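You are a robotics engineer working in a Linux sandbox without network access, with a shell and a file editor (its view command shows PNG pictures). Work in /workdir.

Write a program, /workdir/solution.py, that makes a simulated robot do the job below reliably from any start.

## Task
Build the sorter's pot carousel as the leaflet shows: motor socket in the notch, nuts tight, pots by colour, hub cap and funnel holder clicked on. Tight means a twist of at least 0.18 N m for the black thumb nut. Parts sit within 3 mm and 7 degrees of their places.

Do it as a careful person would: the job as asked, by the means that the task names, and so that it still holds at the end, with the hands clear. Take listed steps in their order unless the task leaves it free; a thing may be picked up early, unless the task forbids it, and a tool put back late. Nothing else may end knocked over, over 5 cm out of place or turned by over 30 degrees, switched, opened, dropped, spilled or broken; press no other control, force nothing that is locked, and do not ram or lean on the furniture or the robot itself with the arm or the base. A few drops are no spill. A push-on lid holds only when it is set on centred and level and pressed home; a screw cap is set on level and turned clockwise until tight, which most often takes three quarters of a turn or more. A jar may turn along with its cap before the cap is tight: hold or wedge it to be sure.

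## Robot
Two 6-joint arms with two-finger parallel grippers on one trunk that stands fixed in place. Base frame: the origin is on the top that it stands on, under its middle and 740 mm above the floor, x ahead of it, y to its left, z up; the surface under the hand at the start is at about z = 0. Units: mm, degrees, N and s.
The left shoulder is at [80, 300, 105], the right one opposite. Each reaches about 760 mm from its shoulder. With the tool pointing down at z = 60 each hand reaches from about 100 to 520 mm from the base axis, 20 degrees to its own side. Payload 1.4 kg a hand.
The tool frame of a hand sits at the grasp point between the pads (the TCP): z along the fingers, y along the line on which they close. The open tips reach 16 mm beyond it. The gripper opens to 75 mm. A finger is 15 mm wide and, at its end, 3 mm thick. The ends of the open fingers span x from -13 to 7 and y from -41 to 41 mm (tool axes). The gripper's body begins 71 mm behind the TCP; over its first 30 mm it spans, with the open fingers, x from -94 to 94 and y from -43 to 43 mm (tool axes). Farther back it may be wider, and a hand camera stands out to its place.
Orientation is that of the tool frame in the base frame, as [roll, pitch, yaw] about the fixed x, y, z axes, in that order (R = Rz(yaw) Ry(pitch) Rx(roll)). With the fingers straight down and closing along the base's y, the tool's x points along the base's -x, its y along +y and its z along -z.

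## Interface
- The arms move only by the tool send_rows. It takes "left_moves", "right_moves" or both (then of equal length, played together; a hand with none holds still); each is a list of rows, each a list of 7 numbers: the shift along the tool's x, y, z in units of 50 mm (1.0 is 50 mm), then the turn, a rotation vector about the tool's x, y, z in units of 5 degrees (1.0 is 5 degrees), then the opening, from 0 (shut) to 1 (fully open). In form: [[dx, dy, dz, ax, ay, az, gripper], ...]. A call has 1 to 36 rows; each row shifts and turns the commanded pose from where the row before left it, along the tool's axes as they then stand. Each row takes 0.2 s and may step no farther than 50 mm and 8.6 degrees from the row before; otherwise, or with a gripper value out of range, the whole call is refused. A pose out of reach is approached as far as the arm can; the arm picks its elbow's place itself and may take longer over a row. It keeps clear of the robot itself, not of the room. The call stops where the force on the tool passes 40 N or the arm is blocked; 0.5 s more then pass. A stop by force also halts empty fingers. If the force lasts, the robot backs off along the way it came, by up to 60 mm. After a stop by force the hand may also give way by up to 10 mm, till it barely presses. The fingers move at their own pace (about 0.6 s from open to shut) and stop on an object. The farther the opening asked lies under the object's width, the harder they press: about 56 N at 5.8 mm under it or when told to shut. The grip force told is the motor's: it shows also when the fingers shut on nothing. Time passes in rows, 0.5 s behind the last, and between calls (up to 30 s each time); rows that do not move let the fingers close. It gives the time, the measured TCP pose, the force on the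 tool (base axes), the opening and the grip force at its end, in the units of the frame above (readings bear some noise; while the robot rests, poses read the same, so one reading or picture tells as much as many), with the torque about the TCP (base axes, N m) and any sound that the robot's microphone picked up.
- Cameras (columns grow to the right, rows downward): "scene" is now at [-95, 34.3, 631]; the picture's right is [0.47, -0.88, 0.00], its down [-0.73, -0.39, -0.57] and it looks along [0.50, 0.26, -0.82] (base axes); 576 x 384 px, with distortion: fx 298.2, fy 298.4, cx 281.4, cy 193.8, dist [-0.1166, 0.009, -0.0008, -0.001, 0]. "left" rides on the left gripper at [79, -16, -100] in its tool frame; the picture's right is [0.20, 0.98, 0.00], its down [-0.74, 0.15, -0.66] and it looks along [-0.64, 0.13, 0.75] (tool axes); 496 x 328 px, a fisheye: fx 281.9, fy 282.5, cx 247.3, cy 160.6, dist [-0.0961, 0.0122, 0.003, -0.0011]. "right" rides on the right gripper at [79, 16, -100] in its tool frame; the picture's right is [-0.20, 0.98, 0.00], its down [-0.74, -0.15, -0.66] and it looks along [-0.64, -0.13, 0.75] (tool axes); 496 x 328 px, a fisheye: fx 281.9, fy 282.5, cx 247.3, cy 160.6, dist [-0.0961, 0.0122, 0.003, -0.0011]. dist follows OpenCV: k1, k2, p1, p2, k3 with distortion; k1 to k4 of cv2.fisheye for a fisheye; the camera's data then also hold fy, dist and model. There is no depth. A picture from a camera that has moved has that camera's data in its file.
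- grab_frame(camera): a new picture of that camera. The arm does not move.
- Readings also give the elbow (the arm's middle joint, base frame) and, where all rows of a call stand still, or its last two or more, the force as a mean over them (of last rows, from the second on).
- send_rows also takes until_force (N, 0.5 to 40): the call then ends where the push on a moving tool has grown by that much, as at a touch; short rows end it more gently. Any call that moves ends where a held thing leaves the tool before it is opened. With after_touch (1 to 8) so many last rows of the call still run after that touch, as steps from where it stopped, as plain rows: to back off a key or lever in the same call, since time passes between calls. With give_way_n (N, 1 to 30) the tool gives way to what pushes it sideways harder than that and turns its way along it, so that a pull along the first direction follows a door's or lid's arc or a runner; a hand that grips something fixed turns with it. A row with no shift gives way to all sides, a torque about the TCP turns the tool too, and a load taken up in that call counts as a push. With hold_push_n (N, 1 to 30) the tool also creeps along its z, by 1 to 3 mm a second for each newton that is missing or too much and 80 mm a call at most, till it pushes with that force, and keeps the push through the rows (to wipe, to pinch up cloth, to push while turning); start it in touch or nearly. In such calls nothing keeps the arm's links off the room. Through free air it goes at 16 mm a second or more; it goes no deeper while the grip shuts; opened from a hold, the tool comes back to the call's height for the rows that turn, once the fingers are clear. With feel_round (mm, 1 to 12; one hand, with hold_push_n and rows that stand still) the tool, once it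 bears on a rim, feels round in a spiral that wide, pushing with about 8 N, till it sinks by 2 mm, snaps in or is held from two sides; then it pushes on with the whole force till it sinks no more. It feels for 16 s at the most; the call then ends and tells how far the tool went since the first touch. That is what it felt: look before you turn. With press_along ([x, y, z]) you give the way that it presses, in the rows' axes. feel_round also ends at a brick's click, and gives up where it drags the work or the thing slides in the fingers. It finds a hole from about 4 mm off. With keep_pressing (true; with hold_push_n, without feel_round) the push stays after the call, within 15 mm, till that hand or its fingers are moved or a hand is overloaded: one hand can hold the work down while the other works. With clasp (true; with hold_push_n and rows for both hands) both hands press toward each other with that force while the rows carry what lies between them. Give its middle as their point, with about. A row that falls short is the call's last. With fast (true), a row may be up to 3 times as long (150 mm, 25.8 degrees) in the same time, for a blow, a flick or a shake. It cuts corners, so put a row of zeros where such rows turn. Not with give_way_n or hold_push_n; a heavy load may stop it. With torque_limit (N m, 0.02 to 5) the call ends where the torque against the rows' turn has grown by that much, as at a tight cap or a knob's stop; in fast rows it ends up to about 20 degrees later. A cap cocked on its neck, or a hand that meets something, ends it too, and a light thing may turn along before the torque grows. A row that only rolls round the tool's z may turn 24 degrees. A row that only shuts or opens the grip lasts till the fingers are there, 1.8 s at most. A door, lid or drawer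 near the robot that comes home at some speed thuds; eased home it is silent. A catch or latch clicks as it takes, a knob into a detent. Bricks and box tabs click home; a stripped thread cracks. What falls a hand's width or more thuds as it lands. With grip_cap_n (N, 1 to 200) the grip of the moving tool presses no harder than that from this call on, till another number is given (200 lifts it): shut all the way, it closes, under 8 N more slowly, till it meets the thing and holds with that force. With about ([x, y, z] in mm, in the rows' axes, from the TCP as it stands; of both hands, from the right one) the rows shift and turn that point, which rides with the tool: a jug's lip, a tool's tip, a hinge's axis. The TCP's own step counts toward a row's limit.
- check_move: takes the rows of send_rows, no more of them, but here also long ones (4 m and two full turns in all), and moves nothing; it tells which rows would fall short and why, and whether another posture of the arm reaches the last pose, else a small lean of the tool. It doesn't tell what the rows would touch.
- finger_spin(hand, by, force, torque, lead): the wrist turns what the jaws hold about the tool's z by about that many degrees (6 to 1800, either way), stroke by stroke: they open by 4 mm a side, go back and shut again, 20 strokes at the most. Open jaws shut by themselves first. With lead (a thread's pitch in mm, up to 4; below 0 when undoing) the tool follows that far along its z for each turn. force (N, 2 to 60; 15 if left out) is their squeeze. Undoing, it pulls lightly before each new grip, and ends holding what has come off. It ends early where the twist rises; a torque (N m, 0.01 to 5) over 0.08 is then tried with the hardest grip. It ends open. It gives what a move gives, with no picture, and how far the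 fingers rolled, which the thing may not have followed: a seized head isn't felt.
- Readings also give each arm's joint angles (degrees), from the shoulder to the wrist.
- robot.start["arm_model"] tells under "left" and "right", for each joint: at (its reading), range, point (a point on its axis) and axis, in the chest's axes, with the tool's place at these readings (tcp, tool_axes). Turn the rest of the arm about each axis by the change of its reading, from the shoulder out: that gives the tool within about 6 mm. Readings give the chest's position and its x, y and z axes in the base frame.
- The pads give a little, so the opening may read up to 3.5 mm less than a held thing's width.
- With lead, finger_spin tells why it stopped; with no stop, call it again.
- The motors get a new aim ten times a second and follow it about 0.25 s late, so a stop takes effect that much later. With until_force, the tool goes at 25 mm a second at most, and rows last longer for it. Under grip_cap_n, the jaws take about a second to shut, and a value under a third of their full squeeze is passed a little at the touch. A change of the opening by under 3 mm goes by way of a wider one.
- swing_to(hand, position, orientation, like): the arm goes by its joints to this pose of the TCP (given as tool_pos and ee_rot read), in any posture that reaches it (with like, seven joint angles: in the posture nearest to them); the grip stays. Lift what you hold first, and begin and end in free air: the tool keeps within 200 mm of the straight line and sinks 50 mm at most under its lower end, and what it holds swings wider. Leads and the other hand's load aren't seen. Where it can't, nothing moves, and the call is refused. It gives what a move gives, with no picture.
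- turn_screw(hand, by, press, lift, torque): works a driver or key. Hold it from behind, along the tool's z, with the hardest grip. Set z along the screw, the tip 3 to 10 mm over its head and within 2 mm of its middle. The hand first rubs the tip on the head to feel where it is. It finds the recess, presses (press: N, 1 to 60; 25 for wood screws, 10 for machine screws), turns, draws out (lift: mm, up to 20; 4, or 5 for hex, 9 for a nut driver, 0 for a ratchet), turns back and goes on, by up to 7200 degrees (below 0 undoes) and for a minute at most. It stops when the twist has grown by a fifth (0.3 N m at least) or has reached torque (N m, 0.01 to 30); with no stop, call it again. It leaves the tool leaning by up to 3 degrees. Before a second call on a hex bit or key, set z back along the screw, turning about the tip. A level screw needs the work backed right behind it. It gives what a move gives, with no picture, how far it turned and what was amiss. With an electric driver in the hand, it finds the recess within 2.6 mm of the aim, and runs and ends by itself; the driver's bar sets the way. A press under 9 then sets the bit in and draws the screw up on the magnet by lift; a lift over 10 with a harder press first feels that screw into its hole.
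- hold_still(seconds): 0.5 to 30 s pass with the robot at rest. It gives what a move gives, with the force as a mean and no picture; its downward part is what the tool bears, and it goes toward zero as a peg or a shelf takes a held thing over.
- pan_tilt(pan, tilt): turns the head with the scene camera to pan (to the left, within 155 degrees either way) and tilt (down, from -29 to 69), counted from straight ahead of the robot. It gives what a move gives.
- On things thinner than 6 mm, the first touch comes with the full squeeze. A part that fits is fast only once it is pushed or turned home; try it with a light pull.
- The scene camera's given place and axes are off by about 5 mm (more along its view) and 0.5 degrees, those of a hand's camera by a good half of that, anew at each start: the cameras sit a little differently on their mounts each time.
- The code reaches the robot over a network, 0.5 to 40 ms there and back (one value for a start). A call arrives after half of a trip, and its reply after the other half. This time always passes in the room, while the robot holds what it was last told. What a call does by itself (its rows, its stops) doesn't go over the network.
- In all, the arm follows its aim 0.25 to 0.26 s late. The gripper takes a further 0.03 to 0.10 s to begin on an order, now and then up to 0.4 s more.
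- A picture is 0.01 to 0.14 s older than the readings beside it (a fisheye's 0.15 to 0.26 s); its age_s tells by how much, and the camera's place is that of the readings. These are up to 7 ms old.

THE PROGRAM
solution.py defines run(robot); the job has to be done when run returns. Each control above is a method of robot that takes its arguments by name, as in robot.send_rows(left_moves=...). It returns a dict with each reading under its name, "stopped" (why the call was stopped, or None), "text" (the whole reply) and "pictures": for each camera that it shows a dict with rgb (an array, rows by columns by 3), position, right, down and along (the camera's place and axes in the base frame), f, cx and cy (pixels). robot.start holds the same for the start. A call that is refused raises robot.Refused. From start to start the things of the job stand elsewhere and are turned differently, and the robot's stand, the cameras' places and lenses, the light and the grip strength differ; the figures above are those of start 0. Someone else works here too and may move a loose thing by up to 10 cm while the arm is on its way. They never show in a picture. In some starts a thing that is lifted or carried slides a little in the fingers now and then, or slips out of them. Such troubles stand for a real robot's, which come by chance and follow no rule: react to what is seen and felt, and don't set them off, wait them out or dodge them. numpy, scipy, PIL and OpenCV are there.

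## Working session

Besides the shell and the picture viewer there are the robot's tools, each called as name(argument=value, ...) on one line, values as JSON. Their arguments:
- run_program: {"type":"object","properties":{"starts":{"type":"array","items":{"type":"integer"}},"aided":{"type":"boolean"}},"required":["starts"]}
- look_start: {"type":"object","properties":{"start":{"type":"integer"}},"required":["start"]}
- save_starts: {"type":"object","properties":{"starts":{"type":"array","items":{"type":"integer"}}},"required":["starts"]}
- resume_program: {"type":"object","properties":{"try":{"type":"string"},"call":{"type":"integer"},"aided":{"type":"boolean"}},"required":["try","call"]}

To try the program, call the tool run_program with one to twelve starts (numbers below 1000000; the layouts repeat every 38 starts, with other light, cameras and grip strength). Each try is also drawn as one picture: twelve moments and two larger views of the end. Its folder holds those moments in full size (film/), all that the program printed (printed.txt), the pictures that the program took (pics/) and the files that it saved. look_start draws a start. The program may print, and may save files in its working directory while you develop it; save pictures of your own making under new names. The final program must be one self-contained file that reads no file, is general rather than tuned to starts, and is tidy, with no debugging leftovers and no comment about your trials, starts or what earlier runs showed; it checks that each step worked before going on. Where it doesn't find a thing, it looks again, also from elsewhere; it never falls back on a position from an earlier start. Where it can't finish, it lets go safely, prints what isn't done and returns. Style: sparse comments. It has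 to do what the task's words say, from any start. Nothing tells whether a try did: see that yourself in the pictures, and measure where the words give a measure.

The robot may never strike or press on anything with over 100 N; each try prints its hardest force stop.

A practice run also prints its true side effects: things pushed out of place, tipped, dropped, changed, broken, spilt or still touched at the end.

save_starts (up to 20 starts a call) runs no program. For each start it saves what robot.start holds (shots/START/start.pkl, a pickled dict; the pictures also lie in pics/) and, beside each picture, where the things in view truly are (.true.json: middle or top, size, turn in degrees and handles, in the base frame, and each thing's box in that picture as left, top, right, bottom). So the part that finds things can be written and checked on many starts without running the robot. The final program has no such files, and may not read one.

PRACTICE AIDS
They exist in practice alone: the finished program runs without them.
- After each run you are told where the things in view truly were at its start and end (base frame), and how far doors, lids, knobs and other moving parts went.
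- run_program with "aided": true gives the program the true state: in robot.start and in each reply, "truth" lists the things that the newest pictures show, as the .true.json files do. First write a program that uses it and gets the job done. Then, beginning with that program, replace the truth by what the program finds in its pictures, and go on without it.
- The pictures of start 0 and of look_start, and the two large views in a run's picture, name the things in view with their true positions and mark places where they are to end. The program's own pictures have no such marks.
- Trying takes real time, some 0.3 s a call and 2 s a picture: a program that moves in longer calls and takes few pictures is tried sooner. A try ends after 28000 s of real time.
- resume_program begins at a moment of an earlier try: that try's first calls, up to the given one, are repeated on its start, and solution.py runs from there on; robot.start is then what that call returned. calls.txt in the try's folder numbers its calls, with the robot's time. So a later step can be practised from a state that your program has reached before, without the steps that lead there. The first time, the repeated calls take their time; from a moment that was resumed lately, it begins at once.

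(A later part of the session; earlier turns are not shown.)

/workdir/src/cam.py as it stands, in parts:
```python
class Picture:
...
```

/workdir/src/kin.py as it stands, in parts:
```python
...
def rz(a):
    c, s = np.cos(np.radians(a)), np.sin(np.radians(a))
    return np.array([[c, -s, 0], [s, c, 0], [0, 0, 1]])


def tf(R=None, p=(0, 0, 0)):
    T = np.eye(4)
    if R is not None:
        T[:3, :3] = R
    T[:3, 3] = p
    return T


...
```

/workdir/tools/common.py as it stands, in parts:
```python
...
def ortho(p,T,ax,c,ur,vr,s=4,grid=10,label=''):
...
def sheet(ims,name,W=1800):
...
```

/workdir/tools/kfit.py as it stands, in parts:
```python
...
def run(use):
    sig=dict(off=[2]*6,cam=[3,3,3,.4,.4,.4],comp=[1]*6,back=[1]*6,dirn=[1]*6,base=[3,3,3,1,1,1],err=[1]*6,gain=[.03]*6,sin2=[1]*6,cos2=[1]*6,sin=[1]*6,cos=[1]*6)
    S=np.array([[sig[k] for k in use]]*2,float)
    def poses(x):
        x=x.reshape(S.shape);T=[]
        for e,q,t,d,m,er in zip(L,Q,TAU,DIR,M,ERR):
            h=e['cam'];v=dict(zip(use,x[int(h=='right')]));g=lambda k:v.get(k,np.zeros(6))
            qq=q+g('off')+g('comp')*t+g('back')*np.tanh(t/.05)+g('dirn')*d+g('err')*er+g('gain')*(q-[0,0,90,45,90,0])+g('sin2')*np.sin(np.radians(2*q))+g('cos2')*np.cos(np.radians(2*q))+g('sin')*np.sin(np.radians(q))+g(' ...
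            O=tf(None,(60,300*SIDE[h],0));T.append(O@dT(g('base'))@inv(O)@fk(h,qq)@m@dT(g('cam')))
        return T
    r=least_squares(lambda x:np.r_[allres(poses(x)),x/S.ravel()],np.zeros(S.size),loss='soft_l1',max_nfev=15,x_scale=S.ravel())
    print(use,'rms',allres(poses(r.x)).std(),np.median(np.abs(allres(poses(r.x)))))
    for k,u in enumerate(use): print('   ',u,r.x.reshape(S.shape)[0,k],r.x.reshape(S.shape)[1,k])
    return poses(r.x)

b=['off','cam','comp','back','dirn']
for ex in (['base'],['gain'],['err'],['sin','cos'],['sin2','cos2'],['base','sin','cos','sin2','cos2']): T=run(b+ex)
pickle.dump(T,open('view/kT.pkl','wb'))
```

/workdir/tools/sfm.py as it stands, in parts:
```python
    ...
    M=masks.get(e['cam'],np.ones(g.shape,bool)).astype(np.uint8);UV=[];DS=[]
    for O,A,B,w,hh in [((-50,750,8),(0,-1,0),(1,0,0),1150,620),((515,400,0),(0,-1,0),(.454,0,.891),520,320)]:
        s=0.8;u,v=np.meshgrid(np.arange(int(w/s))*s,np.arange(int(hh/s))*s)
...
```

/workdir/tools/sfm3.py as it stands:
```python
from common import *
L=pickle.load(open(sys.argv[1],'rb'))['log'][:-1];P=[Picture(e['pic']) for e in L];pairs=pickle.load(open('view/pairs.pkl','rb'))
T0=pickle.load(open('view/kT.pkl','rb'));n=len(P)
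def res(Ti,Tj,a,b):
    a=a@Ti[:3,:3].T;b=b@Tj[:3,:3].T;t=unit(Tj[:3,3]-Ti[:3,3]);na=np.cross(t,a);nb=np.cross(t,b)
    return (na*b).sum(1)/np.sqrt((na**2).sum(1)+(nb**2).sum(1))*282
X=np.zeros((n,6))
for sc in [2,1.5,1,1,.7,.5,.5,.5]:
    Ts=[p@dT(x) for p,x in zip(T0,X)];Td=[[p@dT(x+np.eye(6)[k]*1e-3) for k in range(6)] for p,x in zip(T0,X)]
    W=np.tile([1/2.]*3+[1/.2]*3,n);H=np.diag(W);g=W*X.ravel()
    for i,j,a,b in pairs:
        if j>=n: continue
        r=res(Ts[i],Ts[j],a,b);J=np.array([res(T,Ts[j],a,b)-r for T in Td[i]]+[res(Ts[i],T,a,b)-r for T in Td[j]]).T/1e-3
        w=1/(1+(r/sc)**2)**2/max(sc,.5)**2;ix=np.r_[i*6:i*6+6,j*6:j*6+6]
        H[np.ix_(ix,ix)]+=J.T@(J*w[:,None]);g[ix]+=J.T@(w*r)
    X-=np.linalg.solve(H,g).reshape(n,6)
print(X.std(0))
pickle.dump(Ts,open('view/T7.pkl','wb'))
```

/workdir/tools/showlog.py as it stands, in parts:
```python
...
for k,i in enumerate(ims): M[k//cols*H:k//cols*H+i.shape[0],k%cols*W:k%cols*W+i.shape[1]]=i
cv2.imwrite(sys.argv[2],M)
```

View /workdir/view/a.png

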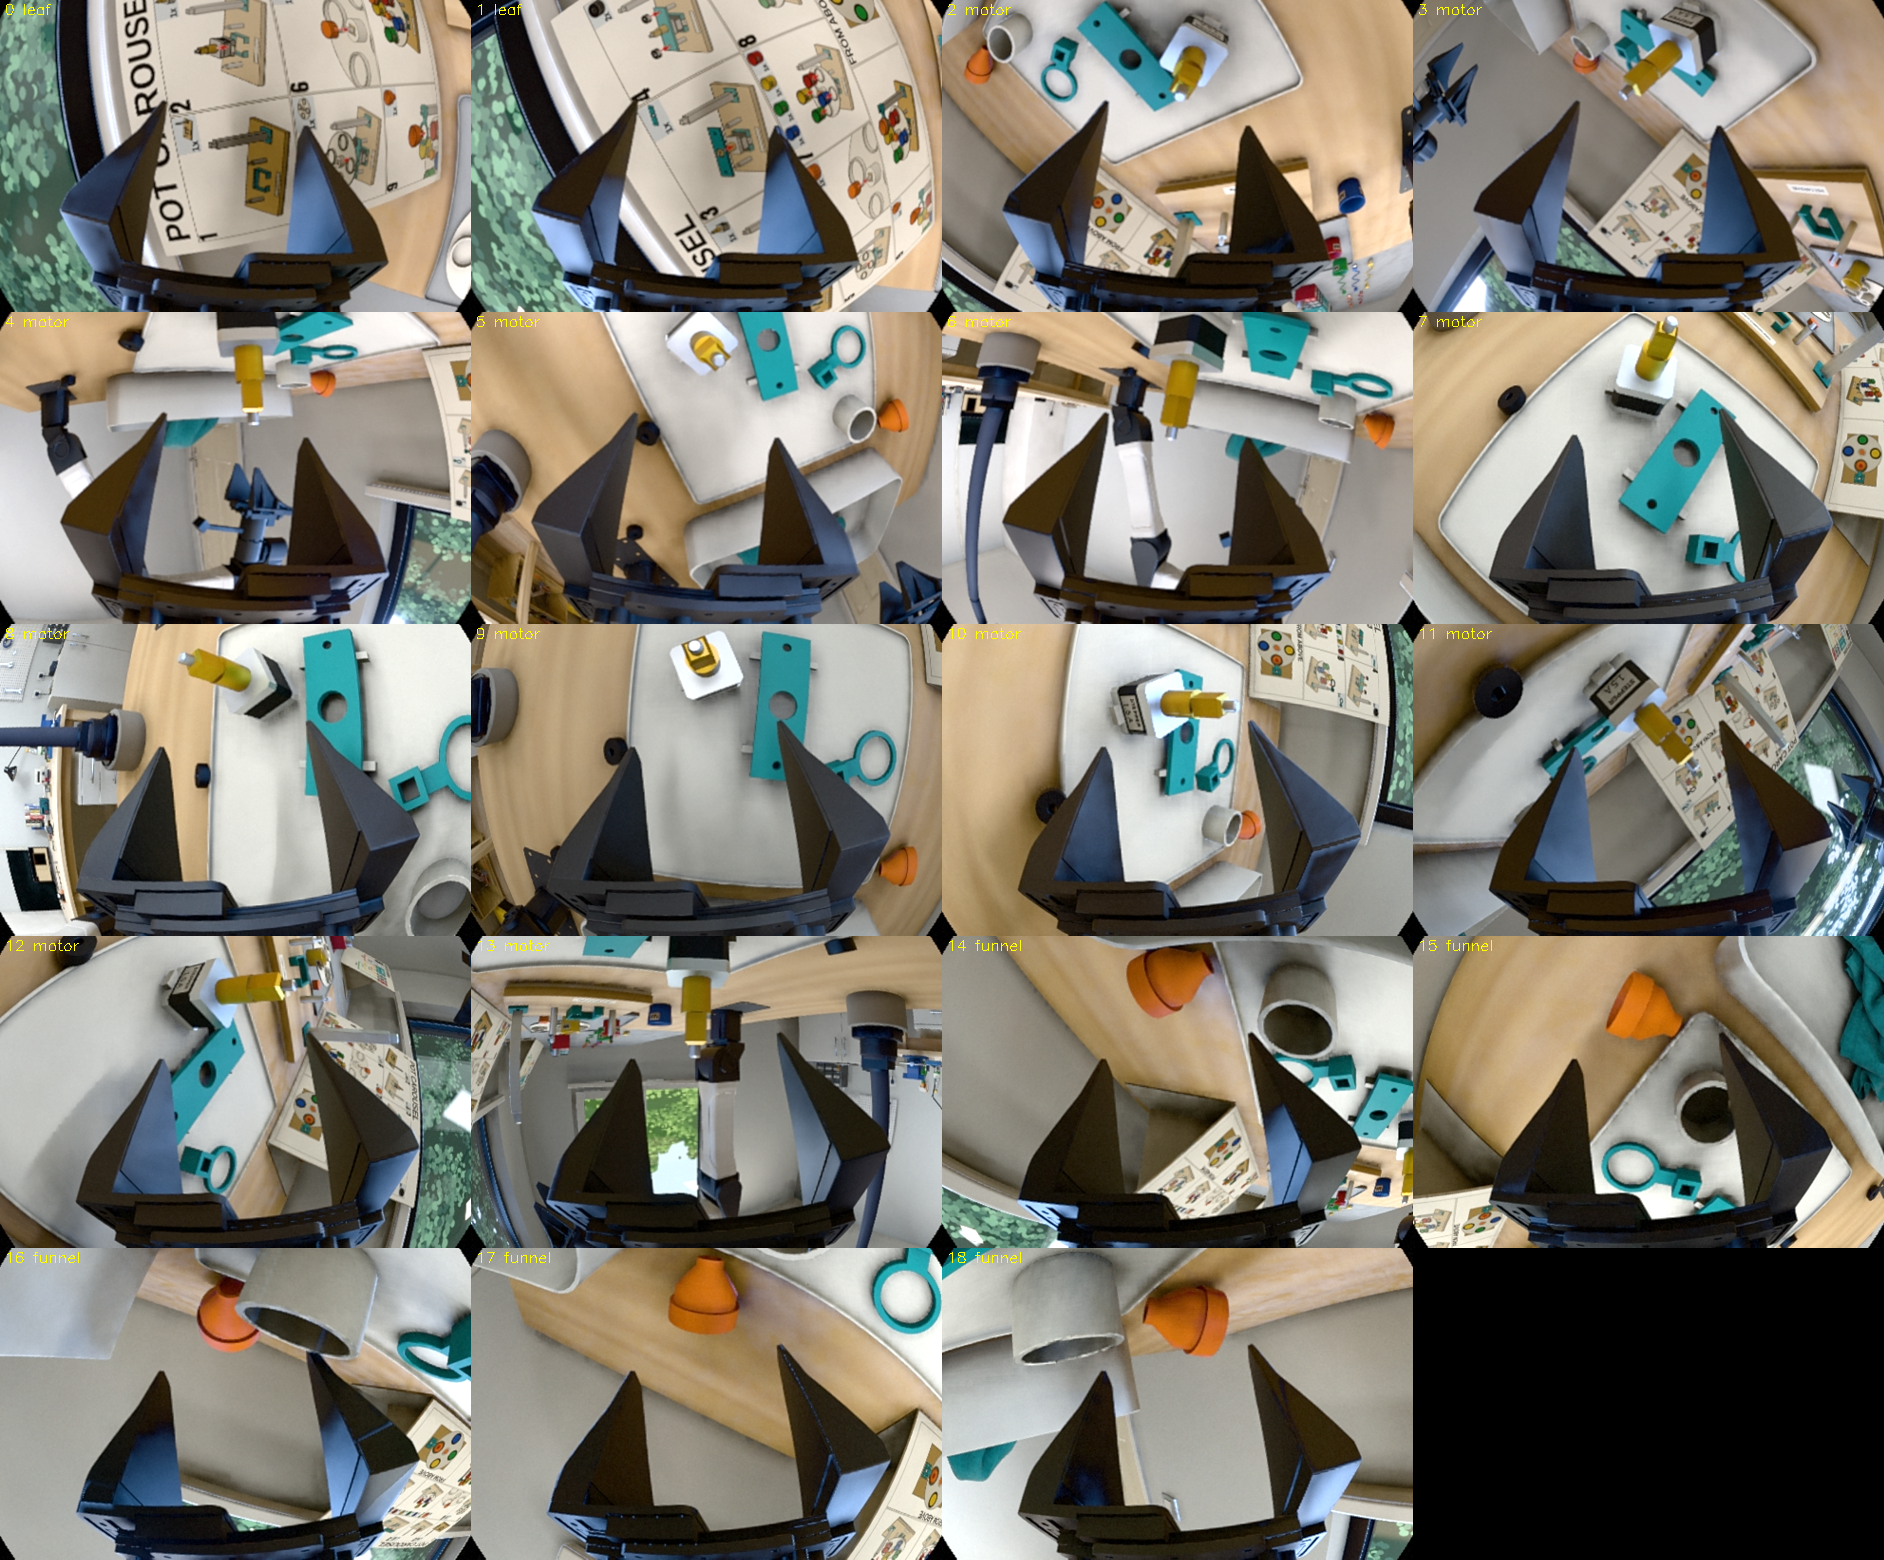

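View /workdir/view/b.png

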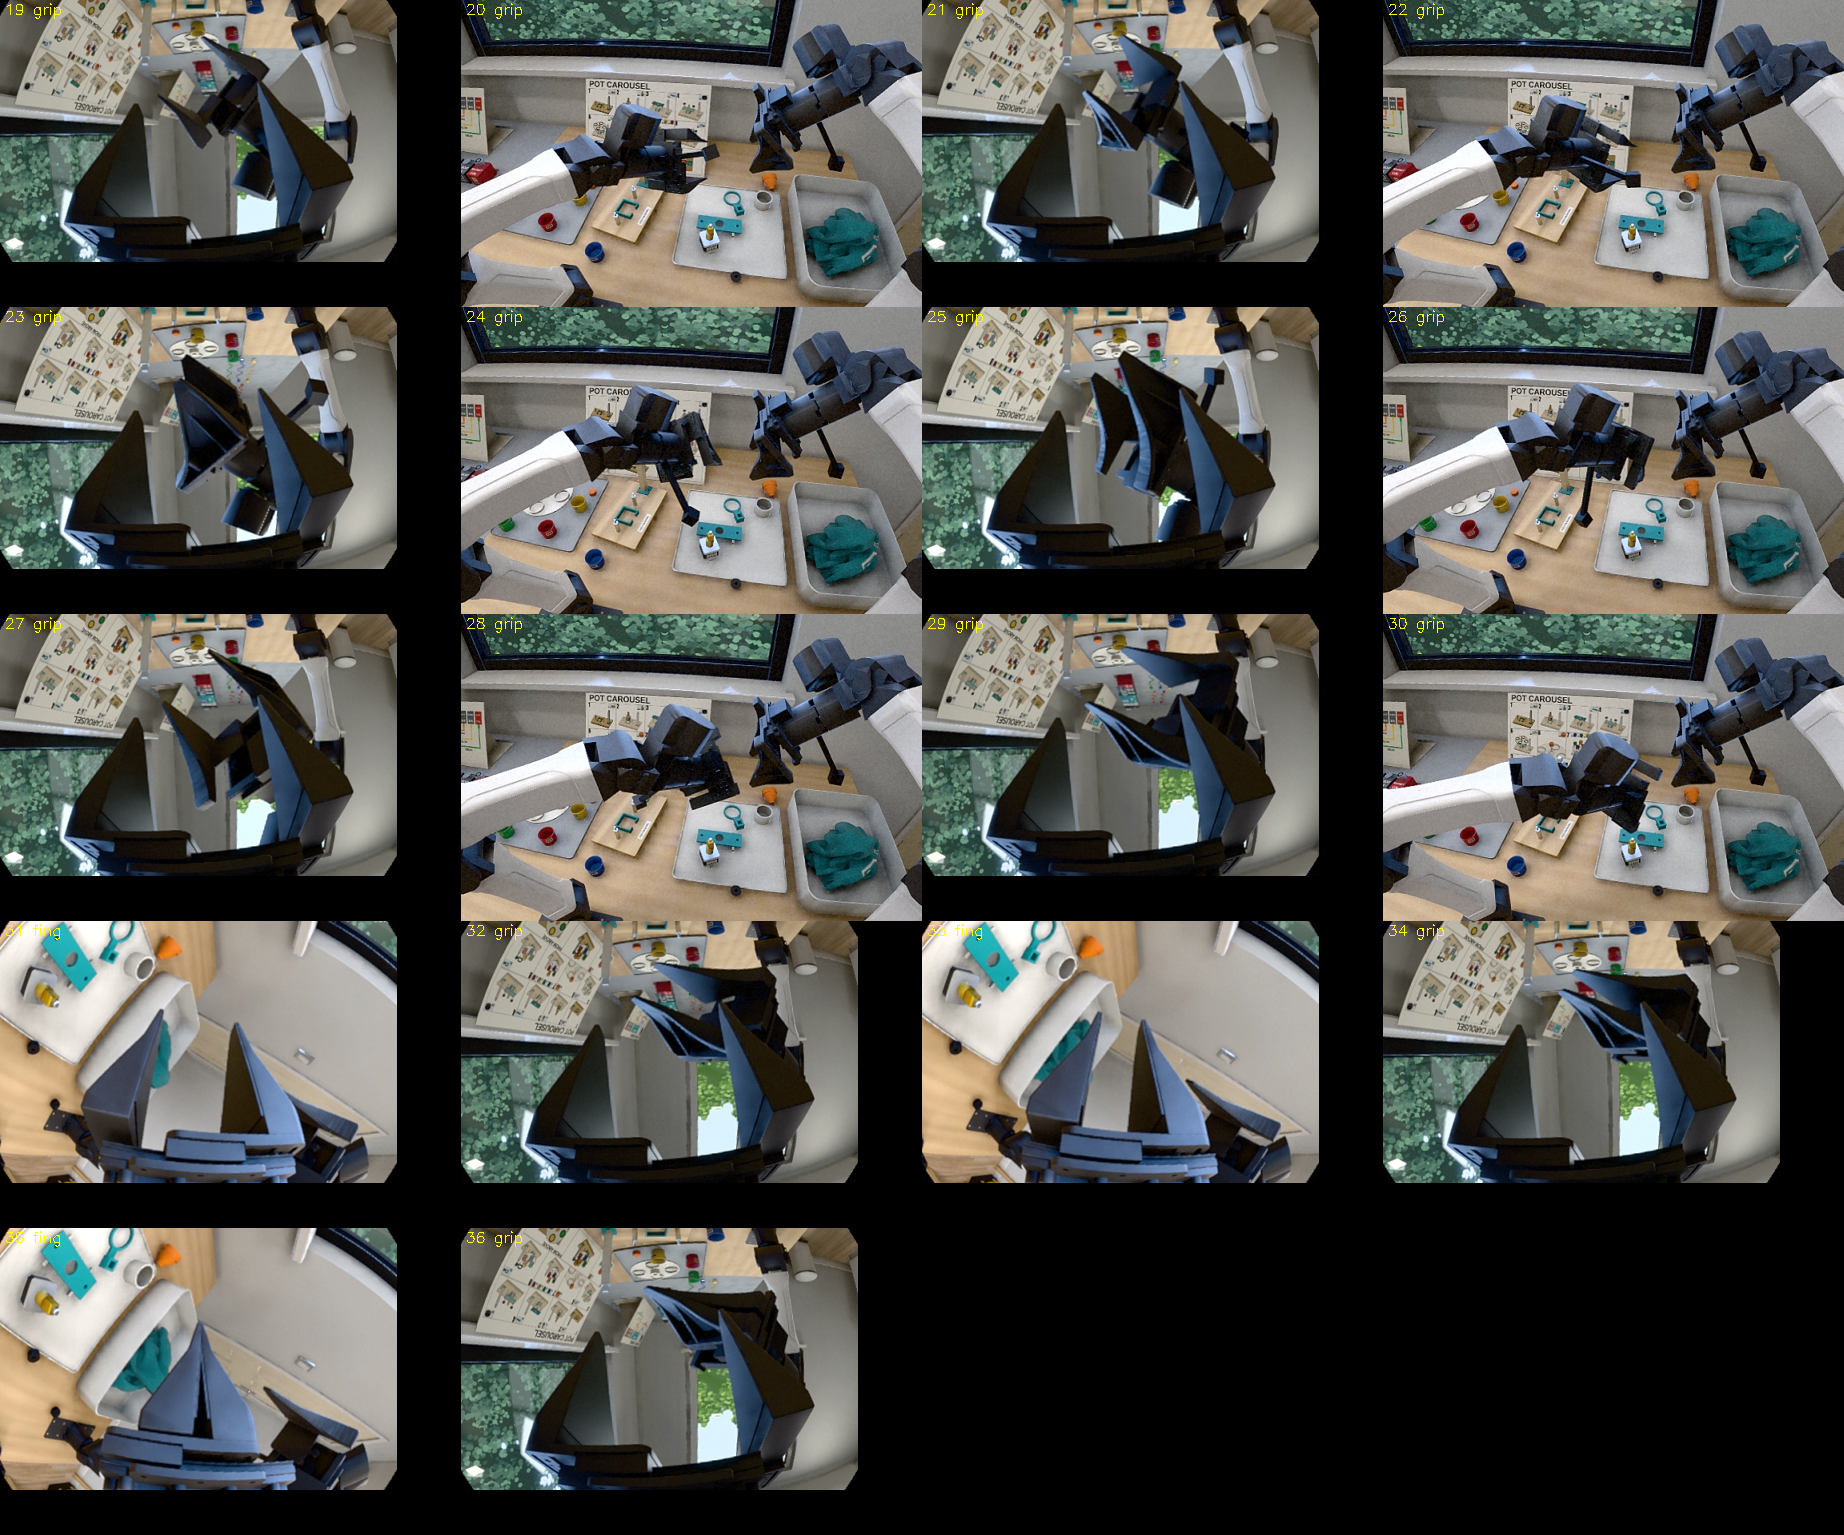

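```bash
cd /workdir && sed -i 's/(515,400,0),(0,-1,0),(.454,0,.891),520,320/(515,560,0),(0,-1,0),(.454,0,.891),680,320/' tools/sfm.py && python3 - <<'E'
import pickle
D=pickle.load(open('/workdir/runs/008_start9/d9.pkl','rb'))
D['log']=[e for e in D['log'] if e['cam']!='scene'];D['log'].append(pickle.load(open('/workdir/runs/008_start9/d9.pkl','rb'))['log'][20])
pickle.dump(D,open('/workdir/view/d9.pkl','wb'))
s=open('/workdir/tools/kfit.py').read()
s=s[:s.index("for ex in")]+"T=run(b)\npickle.dump(T,open('view/kT.pkl','wb'))\n"
s=s.replace("comp=[1]*6,back=[1]*6,dirn=[1]*6","comp=[.05,.05,.05,.7,.7,.7],back=[.15]*6,dirn=[.15]*6")
open('/workdir/tools/kfit.py','w').write(s)
s=open('/workdir/tools/sfm3.py').read().replace("'view/T7.pkl'","sys.argv[2]");open('/workdir/tools/sfm3.py','w').write(s)
E
python3 tools/sfm.py view/d9.pkl >/dev/null; python3 tools/sfm2.py view/d9.pkl | head -1; python3 tools/kfit.py view/d9.pkl | tail -6;  python3 tools/sfm3.py view/d9.pkl view/T9.pkl
cat >> tools/common.py <<'E'
def load(n):
    L=pickle.load(open({7:'/workdir/runs/006_start7/d7.pkl',9:'/workdir/view/d9.pkl'}[n],'rb'))['log'][:-1];P=[Picture(e['pic']) for e in L]
    for p,T in zip(P,pickle.load(open(f'/workdir/view/T{n}.pkl','rb'))): p.Tread=p.T;p.T=T
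    return L,P
def facing(p,c):
    d=np.array(c)-p.T[:3,3];return tf(rz(np.degrees(np.arctan2(d[1],d[0]))-90),c)
E
cat > tools/o2.py <<'E'
from common import *
L,P=load(9);ims=[]
M=tf(rz(-64),(277,23,4))
ims+=[ortho(P[i],facing(P[i],(277,23,4)),(0,2),0,(-40,40),(-10,105),4,label=str(i)) for i in (3,4,11,13)]
ims+=[ortho(P[9],M,(0,1),42,(-40,40),(-40,40),4,label='9')]
ims+=[ortho(P[15],tf(None,(517,-148,0)),(0,1),20,(-45,45),(-45,45),4,label='15'),ortho(P[15],tf(rz(-156),(429,-38,4)),(0,1),8,(-60,60),(-40,40),4,label='15')]
L,P=load(7)
ims+=[ortho(P[30],tf(rz(-90),(342,-98,12)),(0,1),6,(-65,75),(-40,40),4,label='30'),ortho(P[41],tf(None,(242,-93,4)),(0,1),14,(-25,25),(-25,25),5,label='41')]
ims+=[ortho(P[19],tf(rz(-90),(388,475,4)),(0,1),10,(-100,100),(-100,100),2.5,label='19')]
ims+=[ortho(P[21],facing(P[21],(358,333,4)),(0,2),0,(-40,40),(-20,60),4,label='21'),ortho(P[31],facing(P[31],(438,-221,4)),(0,2),0,(-40,40),(-20,60),4,label='31')]
ims+=[ortho(P[31],tf(rz(-60),(450,-80,4)),(0,2),0,(-60,60),(-20,40),4,label='31')]
sheet(ims,'view/a.png',1700)
E
python3 tools/o2.py
```

```text
0.3642057252109134
['off', 'cam', 'comp', 'back', 'dirn'] rms 0.35576657395592093 0.1871713481369752
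    off [ 1.22  0.72  0.01 -2.7   0.97  2.22] [-1.45  0.81  0.52  0.16  0.1   3.31]
    cam [-1.01  0.6  -0.14 -0.05 -0.27 -0.27] [ 0.66  3.71 -1.1  -0.13 -0.02  0.05]
    comp [0.   0.   0.   0.48 0.06 0.03] [-0.    0.01  0.   -0.04  0.13 -0.01]
    back [-0.    0.    0.   -0.01  0.04  0.01] [-0.    0.    0.   -0.01  0.02 -0.  ]
    dirn [-0.    0.03  0.11  0.04  0.01 -0.06] [-0.06  0.01  0.   -0.01  0.    0.01]
[0.42 0.33 0.33 0.11 0.15 0.14]
```

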